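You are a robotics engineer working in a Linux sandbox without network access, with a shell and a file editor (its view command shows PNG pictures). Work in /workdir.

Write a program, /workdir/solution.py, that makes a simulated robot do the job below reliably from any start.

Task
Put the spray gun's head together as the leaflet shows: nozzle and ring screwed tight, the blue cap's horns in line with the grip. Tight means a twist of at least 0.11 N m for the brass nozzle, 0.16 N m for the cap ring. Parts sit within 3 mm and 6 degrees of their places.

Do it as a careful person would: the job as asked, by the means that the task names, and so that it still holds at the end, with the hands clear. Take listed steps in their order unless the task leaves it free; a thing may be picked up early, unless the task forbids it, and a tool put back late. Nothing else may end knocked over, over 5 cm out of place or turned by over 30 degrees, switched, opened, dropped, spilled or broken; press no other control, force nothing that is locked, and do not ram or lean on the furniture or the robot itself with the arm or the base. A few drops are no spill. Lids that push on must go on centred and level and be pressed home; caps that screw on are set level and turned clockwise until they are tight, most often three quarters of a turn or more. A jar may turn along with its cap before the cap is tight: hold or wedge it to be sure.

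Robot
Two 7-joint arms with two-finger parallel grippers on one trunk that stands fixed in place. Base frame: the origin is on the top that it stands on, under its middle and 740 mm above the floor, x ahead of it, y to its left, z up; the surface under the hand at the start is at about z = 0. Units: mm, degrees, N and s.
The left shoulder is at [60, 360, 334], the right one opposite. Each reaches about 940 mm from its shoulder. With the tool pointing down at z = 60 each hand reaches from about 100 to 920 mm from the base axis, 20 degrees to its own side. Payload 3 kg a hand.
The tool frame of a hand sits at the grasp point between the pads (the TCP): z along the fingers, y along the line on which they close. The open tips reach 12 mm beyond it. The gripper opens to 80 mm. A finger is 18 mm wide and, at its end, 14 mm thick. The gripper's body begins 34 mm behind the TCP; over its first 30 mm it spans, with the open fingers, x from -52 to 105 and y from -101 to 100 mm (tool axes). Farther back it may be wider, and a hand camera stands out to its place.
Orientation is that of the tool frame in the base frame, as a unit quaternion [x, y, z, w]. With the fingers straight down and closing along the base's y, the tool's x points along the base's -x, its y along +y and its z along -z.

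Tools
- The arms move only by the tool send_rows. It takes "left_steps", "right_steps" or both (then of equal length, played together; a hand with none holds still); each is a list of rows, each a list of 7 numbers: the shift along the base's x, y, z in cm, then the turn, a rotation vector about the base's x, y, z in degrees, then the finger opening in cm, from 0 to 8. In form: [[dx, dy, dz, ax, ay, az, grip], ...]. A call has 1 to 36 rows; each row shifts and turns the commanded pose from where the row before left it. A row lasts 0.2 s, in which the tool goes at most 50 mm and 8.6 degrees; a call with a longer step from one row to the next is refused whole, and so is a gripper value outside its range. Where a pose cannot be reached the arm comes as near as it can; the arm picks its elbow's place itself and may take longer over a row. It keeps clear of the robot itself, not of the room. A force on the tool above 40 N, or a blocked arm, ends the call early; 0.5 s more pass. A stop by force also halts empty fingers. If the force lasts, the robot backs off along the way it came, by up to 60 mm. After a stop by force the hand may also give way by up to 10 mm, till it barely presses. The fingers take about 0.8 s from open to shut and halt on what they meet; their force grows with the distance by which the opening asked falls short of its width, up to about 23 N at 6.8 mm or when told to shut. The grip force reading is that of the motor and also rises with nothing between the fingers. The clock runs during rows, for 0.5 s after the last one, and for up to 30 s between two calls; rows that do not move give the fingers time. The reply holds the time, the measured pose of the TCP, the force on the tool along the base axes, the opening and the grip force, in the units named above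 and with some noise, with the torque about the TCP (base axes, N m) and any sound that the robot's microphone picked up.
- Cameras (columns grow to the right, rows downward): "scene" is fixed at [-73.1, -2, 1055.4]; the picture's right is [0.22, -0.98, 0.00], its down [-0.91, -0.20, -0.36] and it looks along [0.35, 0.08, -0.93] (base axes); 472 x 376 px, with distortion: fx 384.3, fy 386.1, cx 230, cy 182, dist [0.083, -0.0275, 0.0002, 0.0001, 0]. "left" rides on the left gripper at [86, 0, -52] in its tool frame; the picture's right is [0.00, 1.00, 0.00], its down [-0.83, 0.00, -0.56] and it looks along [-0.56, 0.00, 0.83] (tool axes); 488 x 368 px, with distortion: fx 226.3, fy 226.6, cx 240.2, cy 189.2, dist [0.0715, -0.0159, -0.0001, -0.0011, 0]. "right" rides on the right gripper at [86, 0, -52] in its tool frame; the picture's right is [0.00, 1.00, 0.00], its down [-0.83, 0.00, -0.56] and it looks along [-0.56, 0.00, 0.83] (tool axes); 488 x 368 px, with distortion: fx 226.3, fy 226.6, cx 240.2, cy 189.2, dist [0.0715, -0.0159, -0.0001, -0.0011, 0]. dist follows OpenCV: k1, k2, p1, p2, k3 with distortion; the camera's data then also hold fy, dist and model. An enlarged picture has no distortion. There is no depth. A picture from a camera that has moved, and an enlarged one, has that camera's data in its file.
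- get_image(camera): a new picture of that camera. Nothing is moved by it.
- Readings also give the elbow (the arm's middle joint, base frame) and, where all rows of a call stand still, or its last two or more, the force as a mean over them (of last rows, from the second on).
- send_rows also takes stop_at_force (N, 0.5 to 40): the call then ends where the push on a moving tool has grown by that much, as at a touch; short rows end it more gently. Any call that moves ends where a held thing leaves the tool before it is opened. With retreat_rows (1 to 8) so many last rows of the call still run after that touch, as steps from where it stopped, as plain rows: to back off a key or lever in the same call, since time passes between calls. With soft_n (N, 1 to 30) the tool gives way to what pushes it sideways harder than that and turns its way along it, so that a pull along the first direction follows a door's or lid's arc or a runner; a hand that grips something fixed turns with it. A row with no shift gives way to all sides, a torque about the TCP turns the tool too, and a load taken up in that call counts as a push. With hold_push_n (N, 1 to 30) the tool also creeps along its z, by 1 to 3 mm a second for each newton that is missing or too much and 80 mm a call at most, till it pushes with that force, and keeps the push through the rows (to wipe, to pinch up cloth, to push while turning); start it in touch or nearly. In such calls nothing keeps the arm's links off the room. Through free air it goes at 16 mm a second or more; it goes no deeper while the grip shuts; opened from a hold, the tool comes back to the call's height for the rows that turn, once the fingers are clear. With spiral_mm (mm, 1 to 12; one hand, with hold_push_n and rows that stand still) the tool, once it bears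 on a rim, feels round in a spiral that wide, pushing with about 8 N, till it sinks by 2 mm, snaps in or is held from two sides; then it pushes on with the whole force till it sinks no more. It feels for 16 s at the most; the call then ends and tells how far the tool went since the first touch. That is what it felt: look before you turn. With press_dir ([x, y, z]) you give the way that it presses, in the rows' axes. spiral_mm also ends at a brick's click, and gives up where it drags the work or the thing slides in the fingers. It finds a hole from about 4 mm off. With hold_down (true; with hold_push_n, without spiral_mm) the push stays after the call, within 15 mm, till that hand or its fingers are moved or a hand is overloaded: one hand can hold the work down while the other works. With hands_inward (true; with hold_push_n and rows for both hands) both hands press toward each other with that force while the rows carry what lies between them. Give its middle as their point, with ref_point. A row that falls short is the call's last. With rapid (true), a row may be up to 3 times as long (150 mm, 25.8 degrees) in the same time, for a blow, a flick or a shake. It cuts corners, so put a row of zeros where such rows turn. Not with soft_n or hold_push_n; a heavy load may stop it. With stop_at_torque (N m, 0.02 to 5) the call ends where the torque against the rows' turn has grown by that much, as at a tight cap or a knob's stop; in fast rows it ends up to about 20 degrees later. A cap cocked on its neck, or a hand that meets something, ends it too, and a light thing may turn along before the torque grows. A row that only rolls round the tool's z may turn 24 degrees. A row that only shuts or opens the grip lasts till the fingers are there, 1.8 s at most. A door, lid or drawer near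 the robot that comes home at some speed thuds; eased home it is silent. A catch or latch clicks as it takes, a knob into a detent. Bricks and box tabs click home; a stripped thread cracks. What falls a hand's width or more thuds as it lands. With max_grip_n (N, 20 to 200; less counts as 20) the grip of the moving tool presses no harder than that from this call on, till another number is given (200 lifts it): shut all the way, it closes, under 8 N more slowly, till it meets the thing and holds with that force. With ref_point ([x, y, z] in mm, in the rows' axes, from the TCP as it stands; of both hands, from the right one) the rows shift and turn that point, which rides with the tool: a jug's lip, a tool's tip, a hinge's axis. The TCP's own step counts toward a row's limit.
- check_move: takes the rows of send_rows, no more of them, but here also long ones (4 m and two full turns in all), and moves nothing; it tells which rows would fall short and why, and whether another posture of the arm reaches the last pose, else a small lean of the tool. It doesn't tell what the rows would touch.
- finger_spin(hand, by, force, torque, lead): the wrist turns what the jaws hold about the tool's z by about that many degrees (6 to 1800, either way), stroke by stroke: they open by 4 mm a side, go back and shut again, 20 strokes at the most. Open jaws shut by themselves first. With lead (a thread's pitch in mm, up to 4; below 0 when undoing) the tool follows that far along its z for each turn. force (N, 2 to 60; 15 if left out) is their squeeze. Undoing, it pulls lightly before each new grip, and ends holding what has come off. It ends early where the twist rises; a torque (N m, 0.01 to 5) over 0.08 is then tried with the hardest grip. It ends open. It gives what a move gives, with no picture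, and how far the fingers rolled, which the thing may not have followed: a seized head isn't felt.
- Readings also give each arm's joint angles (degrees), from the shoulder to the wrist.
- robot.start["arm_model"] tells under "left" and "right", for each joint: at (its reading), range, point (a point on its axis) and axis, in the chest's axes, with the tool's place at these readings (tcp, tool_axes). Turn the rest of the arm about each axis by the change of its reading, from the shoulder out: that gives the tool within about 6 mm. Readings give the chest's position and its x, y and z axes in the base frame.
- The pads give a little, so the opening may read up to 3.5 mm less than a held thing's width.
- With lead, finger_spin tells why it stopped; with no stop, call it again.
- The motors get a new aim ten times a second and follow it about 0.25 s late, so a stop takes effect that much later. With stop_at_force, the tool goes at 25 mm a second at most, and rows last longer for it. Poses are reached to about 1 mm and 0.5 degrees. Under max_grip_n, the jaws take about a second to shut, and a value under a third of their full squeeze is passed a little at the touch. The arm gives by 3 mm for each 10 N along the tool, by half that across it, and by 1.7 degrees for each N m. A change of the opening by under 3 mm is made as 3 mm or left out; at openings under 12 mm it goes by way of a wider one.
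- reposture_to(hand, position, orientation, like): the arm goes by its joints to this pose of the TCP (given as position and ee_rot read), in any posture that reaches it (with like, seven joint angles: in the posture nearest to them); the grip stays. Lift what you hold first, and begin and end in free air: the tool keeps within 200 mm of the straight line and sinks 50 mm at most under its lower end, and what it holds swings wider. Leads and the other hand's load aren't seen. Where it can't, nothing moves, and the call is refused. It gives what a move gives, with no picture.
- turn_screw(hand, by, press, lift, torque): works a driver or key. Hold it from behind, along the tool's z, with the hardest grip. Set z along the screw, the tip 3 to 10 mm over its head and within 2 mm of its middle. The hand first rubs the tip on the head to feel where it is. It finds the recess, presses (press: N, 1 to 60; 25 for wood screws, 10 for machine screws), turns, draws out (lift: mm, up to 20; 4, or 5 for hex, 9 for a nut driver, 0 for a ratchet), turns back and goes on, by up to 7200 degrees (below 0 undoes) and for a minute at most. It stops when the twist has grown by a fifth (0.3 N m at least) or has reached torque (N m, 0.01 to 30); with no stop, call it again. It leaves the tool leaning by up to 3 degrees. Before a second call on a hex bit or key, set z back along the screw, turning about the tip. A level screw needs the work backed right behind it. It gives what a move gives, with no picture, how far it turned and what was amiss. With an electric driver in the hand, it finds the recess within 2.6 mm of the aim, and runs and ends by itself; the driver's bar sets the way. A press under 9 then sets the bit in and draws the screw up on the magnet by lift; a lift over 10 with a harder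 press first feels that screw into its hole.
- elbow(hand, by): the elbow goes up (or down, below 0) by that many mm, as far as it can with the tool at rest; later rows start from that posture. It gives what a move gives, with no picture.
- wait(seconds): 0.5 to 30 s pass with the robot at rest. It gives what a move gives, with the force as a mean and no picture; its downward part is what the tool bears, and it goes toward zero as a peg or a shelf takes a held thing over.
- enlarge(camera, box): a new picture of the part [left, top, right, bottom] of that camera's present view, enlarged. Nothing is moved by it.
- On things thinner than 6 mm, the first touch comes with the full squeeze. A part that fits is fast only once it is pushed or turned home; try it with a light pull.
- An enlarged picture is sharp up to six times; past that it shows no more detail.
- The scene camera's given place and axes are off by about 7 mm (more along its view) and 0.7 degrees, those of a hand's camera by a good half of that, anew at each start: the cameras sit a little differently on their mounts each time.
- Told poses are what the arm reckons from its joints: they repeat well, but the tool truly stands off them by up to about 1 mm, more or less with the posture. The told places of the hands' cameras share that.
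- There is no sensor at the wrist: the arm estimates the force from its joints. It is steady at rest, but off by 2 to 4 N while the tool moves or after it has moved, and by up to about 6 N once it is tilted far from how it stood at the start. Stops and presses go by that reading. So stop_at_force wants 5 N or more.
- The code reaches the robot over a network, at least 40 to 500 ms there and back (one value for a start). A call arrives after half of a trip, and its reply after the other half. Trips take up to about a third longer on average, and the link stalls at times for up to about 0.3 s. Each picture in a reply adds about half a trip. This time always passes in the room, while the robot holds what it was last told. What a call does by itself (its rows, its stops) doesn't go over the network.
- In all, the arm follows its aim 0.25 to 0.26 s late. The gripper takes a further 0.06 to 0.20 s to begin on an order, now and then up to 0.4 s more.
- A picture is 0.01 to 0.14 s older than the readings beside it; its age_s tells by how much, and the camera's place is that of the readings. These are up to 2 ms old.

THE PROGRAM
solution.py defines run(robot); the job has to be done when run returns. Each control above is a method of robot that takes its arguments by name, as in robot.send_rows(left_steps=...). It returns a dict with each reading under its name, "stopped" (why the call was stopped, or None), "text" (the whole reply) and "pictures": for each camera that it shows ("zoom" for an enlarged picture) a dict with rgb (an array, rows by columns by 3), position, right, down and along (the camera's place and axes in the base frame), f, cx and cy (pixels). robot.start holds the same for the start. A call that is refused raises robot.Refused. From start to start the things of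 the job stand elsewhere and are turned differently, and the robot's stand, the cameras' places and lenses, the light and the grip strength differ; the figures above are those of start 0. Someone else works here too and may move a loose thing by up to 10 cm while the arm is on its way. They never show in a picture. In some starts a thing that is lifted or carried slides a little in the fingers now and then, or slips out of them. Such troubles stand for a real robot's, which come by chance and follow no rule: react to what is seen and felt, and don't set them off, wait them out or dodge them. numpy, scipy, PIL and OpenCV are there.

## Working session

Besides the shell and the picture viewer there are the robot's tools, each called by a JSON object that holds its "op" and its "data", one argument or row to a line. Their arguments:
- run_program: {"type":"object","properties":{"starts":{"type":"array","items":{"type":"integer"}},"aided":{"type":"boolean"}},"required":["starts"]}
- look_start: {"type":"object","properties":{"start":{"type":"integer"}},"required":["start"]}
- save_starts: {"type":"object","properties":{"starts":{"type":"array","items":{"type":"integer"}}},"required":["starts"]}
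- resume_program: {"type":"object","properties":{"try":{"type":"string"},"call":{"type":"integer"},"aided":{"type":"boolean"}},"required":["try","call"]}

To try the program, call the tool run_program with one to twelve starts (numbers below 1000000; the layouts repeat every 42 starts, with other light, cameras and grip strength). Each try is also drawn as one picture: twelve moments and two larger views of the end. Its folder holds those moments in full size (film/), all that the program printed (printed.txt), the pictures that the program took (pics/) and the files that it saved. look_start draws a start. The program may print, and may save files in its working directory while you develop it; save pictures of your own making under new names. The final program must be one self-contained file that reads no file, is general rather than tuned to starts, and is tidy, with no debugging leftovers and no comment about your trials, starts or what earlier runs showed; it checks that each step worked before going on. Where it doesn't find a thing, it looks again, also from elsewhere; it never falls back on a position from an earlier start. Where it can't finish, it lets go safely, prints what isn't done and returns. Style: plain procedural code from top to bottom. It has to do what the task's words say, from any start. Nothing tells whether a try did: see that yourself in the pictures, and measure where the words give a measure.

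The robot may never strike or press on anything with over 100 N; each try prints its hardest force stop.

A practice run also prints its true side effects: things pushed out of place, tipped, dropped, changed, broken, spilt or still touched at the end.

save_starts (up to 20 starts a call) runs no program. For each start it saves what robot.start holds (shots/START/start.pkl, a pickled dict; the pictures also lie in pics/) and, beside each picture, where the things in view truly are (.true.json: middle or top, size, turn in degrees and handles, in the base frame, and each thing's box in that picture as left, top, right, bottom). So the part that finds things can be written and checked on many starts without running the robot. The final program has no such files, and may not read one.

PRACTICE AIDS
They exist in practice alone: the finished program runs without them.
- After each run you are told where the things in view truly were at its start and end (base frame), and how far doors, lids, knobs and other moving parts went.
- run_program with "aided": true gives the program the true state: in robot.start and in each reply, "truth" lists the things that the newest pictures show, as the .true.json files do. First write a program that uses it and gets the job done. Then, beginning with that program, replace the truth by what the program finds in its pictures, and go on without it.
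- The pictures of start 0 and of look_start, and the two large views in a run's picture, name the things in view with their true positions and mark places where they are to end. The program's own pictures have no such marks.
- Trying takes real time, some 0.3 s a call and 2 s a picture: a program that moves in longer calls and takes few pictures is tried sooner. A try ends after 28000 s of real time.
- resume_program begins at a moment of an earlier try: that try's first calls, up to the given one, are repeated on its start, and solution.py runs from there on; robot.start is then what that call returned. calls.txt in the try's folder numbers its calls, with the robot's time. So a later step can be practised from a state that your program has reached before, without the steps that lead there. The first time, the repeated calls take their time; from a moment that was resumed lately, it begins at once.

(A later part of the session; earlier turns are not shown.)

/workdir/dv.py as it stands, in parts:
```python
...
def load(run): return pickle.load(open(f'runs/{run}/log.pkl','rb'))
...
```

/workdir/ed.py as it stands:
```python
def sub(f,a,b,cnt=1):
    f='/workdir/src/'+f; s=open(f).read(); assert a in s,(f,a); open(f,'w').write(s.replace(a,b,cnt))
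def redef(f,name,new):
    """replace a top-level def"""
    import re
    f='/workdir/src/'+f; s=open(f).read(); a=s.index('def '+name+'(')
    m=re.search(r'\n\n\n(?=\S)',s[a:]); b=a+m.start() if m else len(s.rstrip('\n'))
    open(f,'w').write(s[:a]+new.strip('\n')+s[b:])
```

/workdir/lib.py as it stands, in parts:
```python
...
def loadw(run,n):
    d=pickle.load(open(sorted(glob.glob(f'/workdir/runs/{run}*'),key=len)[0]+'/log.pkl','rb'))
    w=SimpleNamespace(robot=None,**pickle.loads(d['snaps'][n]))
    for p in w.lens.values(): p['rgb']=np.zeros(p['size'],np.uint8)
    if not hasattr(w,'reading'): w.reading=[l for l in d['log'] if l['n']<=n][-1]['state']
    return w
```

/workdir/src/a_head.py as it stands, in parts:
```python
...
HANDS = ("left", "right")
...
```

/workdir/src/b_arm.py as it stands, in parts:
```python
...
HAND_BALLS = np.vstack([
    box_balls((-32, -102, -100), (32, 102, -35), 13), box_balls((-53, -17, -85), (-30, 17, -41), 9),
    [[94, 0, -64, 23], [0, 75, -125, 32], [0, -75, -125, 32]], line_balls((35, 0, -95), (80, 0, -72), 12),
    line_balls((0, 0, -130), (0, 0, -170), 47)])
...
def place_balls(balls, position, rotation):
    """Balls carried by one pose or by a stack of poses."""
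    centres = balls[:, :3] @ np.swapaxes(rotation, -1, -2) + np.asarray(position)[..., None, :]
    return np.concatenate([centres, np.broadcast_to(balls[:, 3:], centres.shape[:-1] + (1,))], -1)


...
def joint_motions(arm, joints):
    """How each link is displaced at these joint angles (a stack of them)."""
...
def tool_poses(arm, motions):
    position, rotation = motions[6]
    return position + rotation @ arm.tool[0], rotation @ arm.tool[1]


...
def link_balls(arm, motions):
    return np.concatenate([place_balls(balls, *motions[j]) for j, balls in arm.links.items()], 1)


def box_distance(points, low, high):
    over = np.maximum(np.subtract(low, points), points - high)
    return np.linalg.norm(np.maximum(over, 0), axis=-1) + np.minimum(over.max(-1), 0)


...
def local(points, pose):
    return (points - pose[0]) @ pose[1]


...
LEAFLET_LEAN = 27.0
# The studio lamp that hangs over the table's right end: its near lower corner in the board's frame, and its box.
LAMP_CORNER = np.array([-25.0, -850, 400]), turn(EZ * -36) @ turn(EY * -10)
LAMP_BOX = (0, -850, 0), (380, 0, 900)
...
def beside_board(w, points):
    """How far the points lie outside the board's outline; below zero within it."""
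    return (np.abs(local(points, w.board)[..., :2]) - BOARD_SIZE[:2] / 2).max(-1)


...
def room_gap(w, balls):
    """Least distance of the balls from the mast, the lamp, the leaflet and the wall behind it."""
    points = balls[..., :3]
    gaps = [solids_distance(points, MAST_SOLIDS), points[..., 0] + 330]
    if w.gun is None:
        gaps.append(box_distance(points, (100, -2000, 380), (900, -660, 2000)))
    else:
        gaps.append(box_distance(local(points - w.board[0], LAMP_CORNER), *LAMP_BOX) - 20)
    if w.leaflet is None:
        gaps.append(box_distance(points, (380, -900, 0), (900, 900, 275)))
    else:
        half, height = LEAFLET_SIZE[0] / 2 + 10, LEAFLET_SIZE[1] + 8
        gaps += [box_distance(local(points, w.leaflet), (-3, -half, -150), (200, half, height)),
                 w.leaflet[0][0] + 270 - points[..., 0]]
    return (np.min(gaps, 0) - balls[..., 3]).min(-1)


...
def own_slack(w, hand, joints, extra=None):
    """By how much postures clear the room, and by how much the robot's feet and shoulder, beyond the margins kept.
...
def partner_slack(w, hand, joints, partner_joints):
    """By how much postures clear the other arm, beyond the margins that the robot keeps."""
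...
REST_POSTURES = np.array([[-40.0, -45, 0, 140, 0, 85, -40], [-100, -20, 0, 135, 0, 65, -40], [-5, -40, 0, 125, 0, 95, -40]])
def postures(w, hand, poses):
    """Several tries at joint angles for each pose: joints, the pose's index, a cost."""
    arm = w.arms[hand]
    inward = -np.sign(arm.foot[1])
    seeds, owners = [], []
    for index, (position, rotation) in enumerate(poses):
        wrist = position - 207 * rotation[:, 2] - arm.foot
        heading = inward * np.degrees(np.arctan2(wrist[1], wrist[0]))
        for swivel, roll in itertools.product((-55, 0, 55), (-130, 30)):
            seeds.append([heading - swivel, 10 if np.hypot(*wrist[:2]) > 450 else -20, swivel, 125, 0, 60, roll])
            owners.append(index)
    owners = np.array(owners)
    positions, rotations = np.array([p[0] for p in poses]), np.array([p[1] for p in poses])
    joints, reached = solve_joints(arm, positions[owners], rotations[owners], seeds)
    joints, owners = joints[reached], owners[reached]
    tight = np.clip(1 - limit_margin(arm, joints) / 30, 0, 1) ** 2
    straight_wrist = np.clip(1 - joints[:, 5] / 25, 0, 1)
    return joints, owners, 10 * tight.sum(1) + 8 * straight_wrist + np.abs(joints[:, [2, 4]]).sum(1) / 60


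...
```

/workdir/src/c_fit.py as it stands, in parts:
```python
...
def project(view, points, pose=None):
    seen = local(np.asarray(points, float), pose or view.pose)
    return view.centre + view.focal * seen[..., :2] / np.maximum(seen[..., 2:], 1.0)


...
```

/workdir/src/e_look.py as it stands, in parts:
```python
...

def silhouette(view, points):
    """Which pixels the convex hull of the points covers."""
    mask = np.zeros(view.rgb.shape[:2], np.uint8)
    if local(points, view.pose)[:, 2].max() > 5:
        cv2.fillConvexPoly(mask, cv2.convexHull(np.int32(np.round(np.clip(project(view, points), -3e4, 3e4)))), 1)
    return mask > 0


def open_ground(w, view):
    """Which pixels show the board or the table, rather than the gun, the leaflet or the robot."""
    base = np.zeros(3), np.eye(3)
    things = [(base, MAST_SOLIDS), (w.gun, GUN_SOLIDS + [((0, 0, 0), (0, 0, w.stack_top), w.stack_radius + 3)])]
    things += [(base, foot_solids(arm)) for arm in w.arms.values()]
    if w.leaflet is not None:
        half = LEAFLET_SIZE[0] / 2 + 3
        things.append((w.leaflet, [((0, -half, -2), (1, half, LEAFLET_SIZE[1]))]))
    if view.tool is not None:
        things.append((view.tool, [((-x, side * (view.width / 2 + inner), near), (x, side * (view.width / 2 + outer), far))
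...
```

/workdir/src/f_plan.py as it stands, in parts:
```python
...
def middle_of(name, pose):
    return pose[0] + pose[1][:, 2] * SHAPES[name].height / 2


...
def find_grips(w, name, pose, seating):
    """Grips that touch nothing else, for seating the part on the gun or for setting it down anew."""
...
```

```bash
cd /workdir && grep -E '^\s+\[(93|94|118|119|120)\]' runs/028_start24/dbg.txt; grep -E '^\s+\[(17[0-9]|18[0-3])\]' runs/028_start7/dbg.txt | cut -c1-420; grep -E '^\s+\[(17[4-9]|18[0-6])\]' runs/028_start19/dbg.txt | cut -c1-420; ls runs/028_start24/film; cat runs/028_start24/printed.txt | tail -30
```

```text
  [93] 205.4 repost l  p[358.5, -301.5, 179.4] F[-0.7, -0.6, -1.1] T[-0.02, -0.04, 0.19] w38.4/0.1 q[60, 41, 4, 82, 14, 58, -101] dq1  
  [94] 208.7 repost l  p[592.8, 226.8, 400.4] F[0.1, -0.3, 0.5] T[-0.03, -0.01, 0.1] w38.4/0.0 q[15, -2, -3, 111, 7, 72, -70] dq5  
  [118] 272.7 repost l  p[359.9, -302.3, 179.2] F[0.1, 0.0, 0.1] T[-0.1, -0.31, 0.22] w38.4/0.1 q[59, 41, 4, 81, 14, 59, -100] dq1  
  [119] 275.0 repost l  p[596.4, 149.9, 381.0] F[0.9, -5.7, -5.2] T[0.39, 0.12, 0.24] w38.4/0.1 q[18, 2, 1, 109, 8, 67, -74] dq8 stopped (left hand): the force on the tool passed its limit at 49 N (the readings are from after the stop); the commanded pose is now the measured one ['stops so far: 1, the hardest at 49 N', 'stopped (left hand): the force on the tool passed its limit at 49 N (the readings are from after the stop); the commanded pose is now the measured one']
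  [120] 278.5 repost l  p[360.6, -301.9, 179.5] F[-0.5, -0.2, -1.2] T[-0.18, 0.04, 0.02] w38.4/0.0 q[58, 41, 5, 81, 13, 59, -100] dq1  ['stops so far: 1, the hardest at 49 N']
  [170] 528.9 repost r  p[443.0, -183.1, 374.8] F[-0.4, -2.1, 1.1] T[0.17, -0.04, 0.0] w43.0/0.1 q[24, -24, 1, 137, 0, 66, -82] dq0  
  [171] 530.8 repost r  p[381.9, -387.7, 538.1] F[-0.3, -1.4, 0.3] T[0.18, -0.02, -0.06] w43.0/0.0 q[-4, -40, 0, 125, 0, 95, -39] dq1  
  [172] 531.8 send_r l  p[382.7, 388.2, 538.1] F[-1.2, 1.9, -0.3] T[-0.17, -0.18, -0.17] w40.5/0.0 q[-4, -40, 0, 125, 0, 95, -40]  
  [173] 533.7 repost l  p[550.5, 163.4, 498.7] F[0.6, 1.4, -0.2] T[-0.19, 0.02, -0.15] w40.5/0.1 q[16, -1, 9, 94, -7, 94, -89] dq4  
  [174] 535.6 repost l  p[527.2, -148.1, 324.8] F[0.1, 3.0, 1.2] T[-0.27, -0.01, 0.05] w40.5/0.0 q[41, 38, 14, 64, -15, 93, -138] dq3  
  [175] 537.6 repost l  p[304.5, -331.0, 64.9] F[0.0, 1.7, 2.0] T[-0.32, -0.12, -0.03] w40.5/0.1 q[66, 78, 18, 31, -21, 92, -188] dq3  
  [177] 544.3 send_r l  p[304.0, -330.3, 64.6] F[0.5, 2.0, 0.5] T[-0.27, -0.05, 0.02] w40.5/0.0 q[68, 80, 17, 25, -20, 95, -188]  ['left hand out of reach, approached as far as the arm can: row 1 (row 1: the arm is stretched; short by 6.0 mm and 4.0 degrees)']
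  [178] 545.0 send_r l {'stop_at_force': 20} p[303.9, -330.1, 64.6] F[0.5, 2.0, 0.7] T[-0.28, -0.04, -0.01] w40.5/0.0 q[68, 80, 17, 25, -20, 95, -188]  ['left hand out of reach, approached as far as the arm can: row 1 (row 1: the arm is stretched; short by 7.0 mm and 4.0 degrees)']
  [179] 547.4 repost l  p[564.6, -151.9, 309.2] F[0.1, 1.4, 2.1] T[-0.28, -0.05, -0.09] w40.5/0.1 q[43, 50, 9, 44, -13, 100, -153] dq3  
  [180] 548.8 repost l  p[634.1, -0.1, 384.3] F[-1.3, 0.7, -0.4] T[-0.04, -0.05, -0.05] w40.5/0.1 q[29, 34, 8, 60, -11, 98, -134] dq37 stopped (left hand): the force on the tool passed its limit at 40 N (the readings are from after the stop); the commanded pose is now the measured one ['stops so far: 1, the hardest at 40 N', 'stopped (left hand): the force on the tool passed its limit at 40 N (the readings are from a
  [181] 550.0 repost l  p[565.2, -151.7, 309.1] F[-0.4, 3.6, 0.6] T[-0.54, -0.08, 0.05] w40.5/0.2 q[43, 50, 10, 44, -14, 101, -153] dq1  ['stops so far: 1, the hardest at 40 N']
  [182] 552.1 send_r l {'stop_at_force': 20} p[564.0, -150.7, 342.1] F[1.1, 1.9, 0.6] T[-0.1, 0.18, -0.04] w40.5/0.1 q[46, 56, 7, 28, -12, 110, -155]  ['left hand out of reach, approached as far as the arm can: row 3 (row 3: the arm is stretched; short by 17.0 mm and 0.0 degrees)', 'stops so far: 1, the hardest at 40 N']
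  [183] 554.2 repost l  p[546.0, -48.0, 631.1] F[-0.5, 0.9, 0.0] T[0.02, -0.2, 0.04] w40.5/0.1 q[35, 32, 11, 28, -4, 114, -150] dq11  ['stops so far: 1, the hardest at 40 N']
  [174] 453.3 repost l  p[334.4, -166.3, 279.4] F[-1.2, 1.0, -0.4] T[-0.25, 0.07, -0.14] w58.1/0.0 q[49, 12, 13, 112, -1, 58, -83] dq3  
  [175] 455.2 repost l  p[345.3, -246.3, 339.4] F[-0.6, 0.0, -0.4] T[-0.13, 0.22, 0.16] w58.1/0.1 q[54, 24, 13, 85, -3, 74, -62] dq3  
  [176] 457.5 repost l  p[334.2, -356.2, 75.0] F[-0.1, -1.0, 0.1] T[-0.07, 0.04, 0.13] w58.1/0.0 q[67, 65, 5, 53, -8, 68, -22] dq0  
  [178] 460.9 send_r l  p[333.9, -360.0, 74.5] F[-0.1, -0.8, -0.3] T[-0.23, 0.19, 0.05] w58.1/0.0 q[70, 77, 1, 30, -5, 83, -20]  ['left hand out of reach, approached as far as the arm can: row 2 (row 2: the arm is stretched; short by 4.0 mm and 3.0 degrees)']
  [179] 462.1 send_r l {'stop_at_force': 20} p[333.6, -359.1, 73.8] F[0.8, -0.9, 0.1] T[0.0, 0.4, 0.09] w58.1/0.1 q[70, 78, 1, 27, -5, 84, -20]  ['left hand out of reach, approached as far as the arm can: row 1 (row 1: the arm is stretched; short by 5.0 mm and 3.0 degrees)']
  [180] 465.4 repost l  p[363.1, -256.7, 361.1] F[-0.5, -0.6, -0.7] T[-0.13, 0.14, 0.03] w58.1/0.1 q[56, 40, -1, 56, 27, 102, 57] dq2  
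  [183] 471.8 repost l  p[338.6, -357.2, 74.3] F[-0.7, -0.5, 0.4] T[-0.1, 0.28, 0.04] w58.1/0.0 q[71, 70, -6, 43, 6, 75, -52] dq3  
  [185] 475.2 send_r l  p[336.5, -359.3, 74.1] F[-0.5, -0.1, 1.4] T[-0.2, 0.28, 0.05] w58.1/0.1 q[71, 77, -6, 30, 5, 82, -51]  ['left hand out of reach, approached as far as the arm can: row 1 (row 1: the arm is stretched; short by 6.0 mm and 4.0 degrees)']
  [186] 476.6 send_r l {'stop_at_force': 20} p[335.6, -358.8, 74.2] F[-0.3, -0.2, 0.9] T[-0.13, 0.07, 0.17] w58.1/0.1 q[71, 78, -6, 29, 4, 84, -51]  ['left hand out of reach, approached as far as the arm can: row 1 (row 1: the arm is stretched; short by 6.0 mm and 4.0 degrees)']
00_0s.png
01_22s.png
02_49s.png
03_75s.png
04_100s.png
05_128s.png
06_174s.png
07_229s.png
08_290s.png
09_374s.png
10_466s.png
11_562s.png
```

View /workdir/runs/028_start24/film.png

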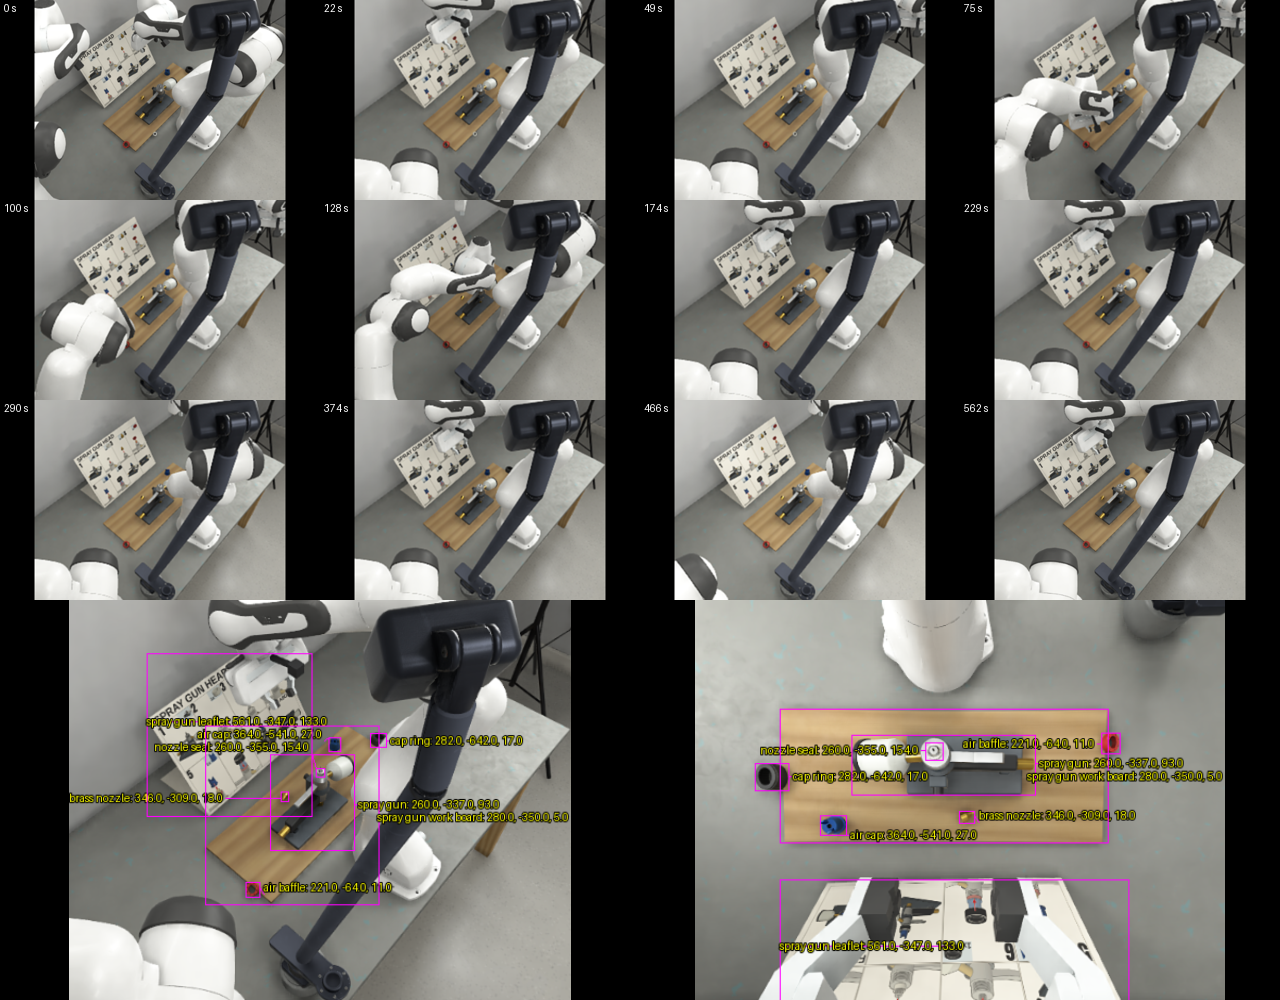

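```bash
cd /workdir && cat > t10.py <<'E'
from lib import *
import re
rows=[]
for d in sorted(glob.glob('runs/02[678]_start*')):
    D=pickle.load(open(d+'/log.pkl','rb'))
    if not D['snaps']: continue
    w=loadw(d[5:],min(D['snaps']))
    q={h:np.array(D['start'][h+'_joint angles']) for h in HANDS}
    try: L=open(d+'/dbg.txt').read().split('\n')
    except FileNotFoundError: L=open(d+'/printed.txt').read().split('\n')
    for l in L:
        m=re.match(r'\s+\[(\d+)\] \S+ (\S+) ([lr]) .* q(\[[^\]]*\])',l)
        if not m: continue
        h='left' if m.group(3)=='l' else 'right'; new=np.array(eval(m.group(4)),float)
        if m.group(2)=='repost':
            line=np.linspace(q[h],new,20); arm=w.arms[h]; mo=joint_motions(arm,line); tool=tool_poses(arm,mo)
            b=np.concatenate([link_balls(arm,mo),place_balls(HAND_BALLS,*tool)],1); x=b[...,0]+b[...,3]
            k=np.unravel_index(x.argmax(),x.shape)
            rows.append((x.max()-w.board[0][0],d[5:],m.group(1),h,'passed its' in l,b[k].round(),k,(b[k][:3]-w.board[0]).round(), round(w.leaflet[0][0]-w.board[0][0]) if w.leaflet else None))
        q[h]=new
rows.sort(key=lambda r:-r[0])
for r in rows[:25]+[r for r in rows if r[4]]: print(round(r[0]),*r[1:])
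E
python3 t10.py
```

```text
433 028_start24 94 left False [679. 149. 493.  32.] (np.int64(16), np.int64(115)) [401. 500. 488.] 185
430 028_start7 180 left True [735.   7. 445.  23.] (np.int64(19), np.int64(114)) [407.   8. 441.] 187
430 028_start7 181 left False [735.   7. 445.  23.] (np.int64(0), np.int64(114)) [407.   8. 441.] 187
429 028_start24 120 left False [676. 139. 500.  32.] (np.int64(1), np.int64(115)) [397. 490. 495.] 185
429 028_start24 119 left True [676. 139. 500.  32.] (np.int64(18), np.int64(115)) [397. 490. 495.] 185
422 028_start24 95 left False [668. 254. 518.  32.] (np.int64(0), np.int64(115)) [390. 605. 514.] 185
418 028_start2 75 left False [674. 281. 444.  23.] (np.int64(9), np.int64(114)) [395. 231. 440.] 162
414 028_start24 73 left False [660. 150. 513.  32.] (np.int64(19), np.int64(115)) [382. 501. 508.] 185
414 028_start24 74 left False [660. 150. 513.  32.] (np.int64(0), np.int64(115)) [382. 501. 508.] 185
410 028_start33 9 right False [729. -39. 392.   9.] (np.int64(0), np.int64(107)) [ 401. -140.  387.] 182
409 026_start3 79 left False [677. 332. 417.  13.] (np.int64(1), np.int64(101)) [396. 285. 413.] 153
407 026_start0 119 right False [ 672. -223.  637.   13.] (np.int64(5), np.int64(30)) [ 394. -321.  632.] 160
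407 026_start3 78 left False [675. 362. 418.  13.] (np.int64(19), np.int64(101)) [394. 315. 413.] 153
407 028_start24 123 left False [672. 139. 605.  13.] (np.int64(4), np.int64(54)) [394. 490. 601.] 185
403 026_start7 180 left False [699. 205. 514.  32.] (np.int64(10), np.int64(115)) [371. 206. 510.] 187
402 026_start0 102 right False [ 667. -240.  643.   13.] (np.int64(6), np.int64(30)) [ 389. -338.  638.] 160
402 028_start24 122 left False [667.  57. 612.  13.] (np.int64(19), np.int64(54)) [389. 409. 608.] 185
402 028_start2 74 left False [668. 420. 454.  13.] (np.int64(19), np.int64(99)) [389. 370. 449.] 162
396 028_start41 30 right False [612. -32. 476.  13.] (np.int64(17), np.int64(30)) [383. -31. 472.] 160
395 028_start41 31 right False [611.  -8. 457.  13.] (np.int64(0), np.int64(30)) [382.  -8. 453.] 160
391 026_start0 118 right False [ 656. -362.  619.   13.] (np.int64(19), np.int64(30)) [ 378. -460.  614.] 160
388 028_start2 174 right False [ 653. -179.  655.   13.] (np.int64(9), np.int64(30)) [ 375. -228.  650.] 162
385 026_start1 84 left False [664. 300. 340.  48.] (np.int64(9), np.int64(27)) [337. 301. 335.] 162
382 028_start2 8 left False [652. 299. 476.   9.] (np.int64(0), np.int64(105)) [373. 250. 472.] 162
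382 028_start24 90 left False [628. 172. 468.  32.] (np.int64(8), np.int64(115)) [350. 523. 463.] 185
430 028_start7 180 left True [735.   7. 445.  23.] (np.int64(19), np.int64(114)) [407.   8. 441.] 187
429 028_start24 119 left True [676. 139. 500.  32.] (np.int64(18), np.int64(115)) [397. 490. 495.] 185
-12 026_start7 124 right True [ 274. -712.  596.   42.] (np.int64(19), np.int64(22)) [ -54. -711.  591.] 187
```

```bash
cd /workdir && python3 - <<'E'
from ed import *
sub('b_arm.py','''        gaps.append(box_distance(points, (100, -2000, 380), (900, -660, 2000)))
    else:
        gaps.append(box_distance(local(points - w.board[0], LAMP_CORNER), *LAMP_BOX) - 20)
''','''        gaps += [box_distance(points, (100, -2000, 380), (900, -660, 2000)), 650 - points[..., 0]]
    else:
        gaps += [box_distance(local(points - w.board[0], LAMP_CORNER), *LAMP_BOX) - 20,
                 w.board[0][0] + WALL_BEYOND_BOARD - points[..., 0]]
''')
sub('b_arm.py','''        gaps += [box_distance(local(points, w.leaflet), (-3, -half, -150), (200, half, height)),
                 w.leaflet[0][0] + 270 - points[..., 0]]
''','''        gaps.append(box_distance(local(points, w.leaflet), (-3, -half, -150), (200, half, height)))
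''')
sub('b_arm.py','''# The studio lamp''','''WALL_BEYOND_BOARD = 415.0
# The studio lamp''')
sub('b_arm.py','''    joints, owners = joints[reached], owners[reached]
''','''    reached &= joints[:, 3] > 48
    joints, owners = joints[reached], owners[reached]
''')
sub('b_arm.py','''    straight_wrist = np.clip(1 - joints[:, 5] / 25, 0, 1)
    return joints, owners, 10 * tight.sum(1) + 8 * straight_wrist + np.abs(joints[:, [2, 4]]).sum(1) / 60''',
'''    straight = np.clip(1 - joints[:, 5] / 25, 0, 1) + np.clip((72 - joints[:, 3]) / 20, 0, 2) ** 2
    return joints, owners, 10 * tight.sum(1) + 8 * straight + np.abs(joints[:, [2, 4]]).sum(1) / 60''')
redef('e_look.py','silhouette','''
def silhouette(view, points):
    """Which pixels the convex hull of the points covers, as far as it lies in front of the camera."""
    mask = np.zeros(view.rgb.shape[:2], np.uint8)
    depth = local(points, view.pose)[:, 2:] - 15
    front = depth[:, 0] > 0
    if front.any():
        share = depth[front] / (depth[front] - depth[~front, None])
        cuts = points[front] + (points[~front, None] - points[front]) * share
        pixels = project(view, np.vstack([points[front], cuts.reshape(-1, 3)]))
        corners = cv2.convexHull(np.float32(pixels))
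        frame = np.float32([(-9, -9), (view.size[0] + 9, -9), view.size + 9, (-9, view.size[1] + 9)])
        area, shown = cv2.intersectConvexConvex(corners, frame)
        if area > 0:
            cv2.fillConvexPoly(mask, np.int32(np.round(shown)), 1)
    return mask > 0
''')
E
cat > t9.py <<'E'
from t8 import *
w=loadw('028_start21',19); name='seal'
pose=w.parts[name]; print(middle_of(name,pose),pose[1][:,2],beside_board(w,middle_of(name,pose)))
for seating in (True,False):
    g=find_grips(w,name,pose,seating); print(seating,len(g))
    for x in g[:5]: print(round(x.cost,1),x.pose[0],x.pose[1][:,2],x.pose[1][:,1],x.held[0])
    for h in HANDS:
        if g:
            j,o,c=postures(w,h,[x.pose for x in g[:40]]); 
            if len(j):
                room,own=own_slack(w,h,j); ps=np.max([partner_slack(w,h,j,r) for r in REST_POSTURES],0); k=np.argsort(-np.minimum(np.minimum(room,own),ps))[:3]
                print(h,len(j),np.c_[room,own,ps,c,o][k].round(), j[k[0]].round())
E
python3 t9.py
```

```text
Traceback (most recent call last):
  File "/workdir/t9.py", line 3, in <module>
    pose=w.parts[name]; print(middle_of(name,pose),pose[1][:,2],beside_board(w,middle_of(name,pose)))
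         ~~~~~~~^^^^^^
KeyError: 'seal'
```

```bash
cd /workdir && python3 - <<'E'
s=open('t9.py').read().replace("pose=w.parts[name];","d=pickle.load(open('runs/028_start21/log.pkl','rb'))\nw=next(x for k in sorted(d['snaps']) for x in [loadw('028_start21',k)] if name in x.parts)\npose=w.parts[name];")
open('t9.py','w').write(s)
E
python3 t9.py
```

```text
Traceback (most recent call last):
  File "/workdir/t9.py", line 4, in <module>
    w=next(x for k in sorted(d['snaps']) for x in [loadw('028_start21',k)] if name in x.parts)
StopIteration
```

```bash
cd /workdir && python3 - <<'E'
s=open('t9.py').read().replace("w=next(x for k in sorted(d['snaps']) for x in [loadw('028_start21',k)] if name in x.parts)","w.parts=next(l['parts'] for l in d['log'] if l['parts'] and name in l['parts'])")
open('t9.py','w').write(s)
E
python3 t9.py
```

```text
[210.88 329.72   9.87] [-0.69  0.    0.72] 4.892233598736979
True 6
2.0 [205.33 329.72  15.64] [ 0.69 -0.   -0.72] [-0. -1.  0.] [ 0.   0.  12.5]
4.9 [205.35 329.72  16.98] [ 0.61 -0.   -0.79] [-0. -1.  0.] [ 0.47  0.   13.48]
4.9 [208.47 328.17  20.74] [ 0.69 -0.   -0.72] [-0.19 -0.97 -0.18] [-6.  0. 14.]
4.9 [208.47 331.27  20.74] [ 0.69 -0.   -0.72] [ 0.19 -0.97  0.18] [-6.  0. 14.]
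7.4 [207.84 328.28  20.79] [ 0.62  0.03 -0.79] [-0.19 -0.97 -0.18] [-4.03  0.   14.98]
right 36 [[ -36. -105.  -59.    1.    4.]
 [ -57. -105.  -59.    1.    4.]
 [ -34. -105.  -59.    1.    4.]] [124.  70. -49.  90.  12.  36. -76.]
False 29
1.3 [205.03 329.72  17.99] [-0.02  0.   -1.  ] [ 0.  1. -0.] [-9.18  0.   11.18]
1.5 [207.53 329.72  17.29] [ 0.57 -0.   -0.82] [-0. -1.  0.] [-0.8   0.   12.44]
1.8 [203.7  329.72  17.96] [ 0.14 -0.   -0.99] [ 0.  1. -0.] [-8.65  0.   12.64]
1.9 [206.06 329.72  17.04] [ 0.69 -0.   -0.72] [-0. -1.  0.] [-1.5  0.  13. ]
1.9 [203.7  329.72  17.96] [ 0.14 -0.   -0.99] [-0. -1.  0.] [ 8.65  0.   12.64]
left 1 [[ 48.   0. 339.  17.   5.]] [ 43.  17. -10. 169. 144.   6.  69.]
right 138 [[ 54.   0. -26.   2.   5.]
 [ 62.   0. -39.   1.   5.]
 [ 69.  -5. -52.   1.   5.]] [ 43.  67.  47.  82. -54.  55. -76.]
```

```bash
cd /workdir && grep -n "seating" src/*.py
```

```text
src/f_plan.py:65:def side_grips(name, pitch, seating):
src/f_plan.py:76:    if seating or name == "cap":
src/f_plan.py:77:        keep &= ((PAD_CORNERS - origins[:, None]) @ axis).min(1) > low + (0.9 if seating else 0)
src/f_plan.py:78:    costs = 6 * (1 - np.minimum(cover, 1)) ** 2 + 0.01 * np.abs(middles[:, 2] - 4) + (0.06 if seating else 0.01) * middles[:, 0] ** 2
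src/f_plan.py:82:def grip_families(name, pose, seating):
src/f_plan.py:88:    for pitch in (0, -6, 6) if seating else np.arange(-180, 180, 4.5) if tilt > 55 else range(-45, 46, 9):
src/f_plan.py:89:        origins, rotation, costs = side_grips(name, pitch, seating)
src/f_plan.py:90:        costs = costs + (0.5 * abs(pitch) if seating else release_for(name, origins, rotation)[3])
src/f_plan.py:96:    if steep and not seating and name != "cap":
src/f_plan.py:107:def find_grips(w, name, pose, seating):
src/f_plan.py:108:    """Grips that touch nothing else, for seating the part on the gun or for setting it down anew."""
src/f_plan.py:110:    for tool, origins, rotation, costs, width in grip_families(name, pose, seating):
src/f_plan.py:123:                                       opening=width + play, seating=seating,
src/g_job.py:19:        grips = [(grip.cost + 0.15 * swung, k, grip) for k, grip in enumerate(find_grips(w, name, w.parts[name], option.grip.seating))
src/g_job.py:54:    print('GRIP', name, hand, grip.seating, grip.pose[0], grip.pose[1][:, 2], grip.pose[1][:, 1], grip.held[0], round(grip.cost, 1))  #DBG
src/g_job.py:66:    return hand, bool(held) and angle(held[1][:, 2], -EZ) < 14 and grip.seating
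```

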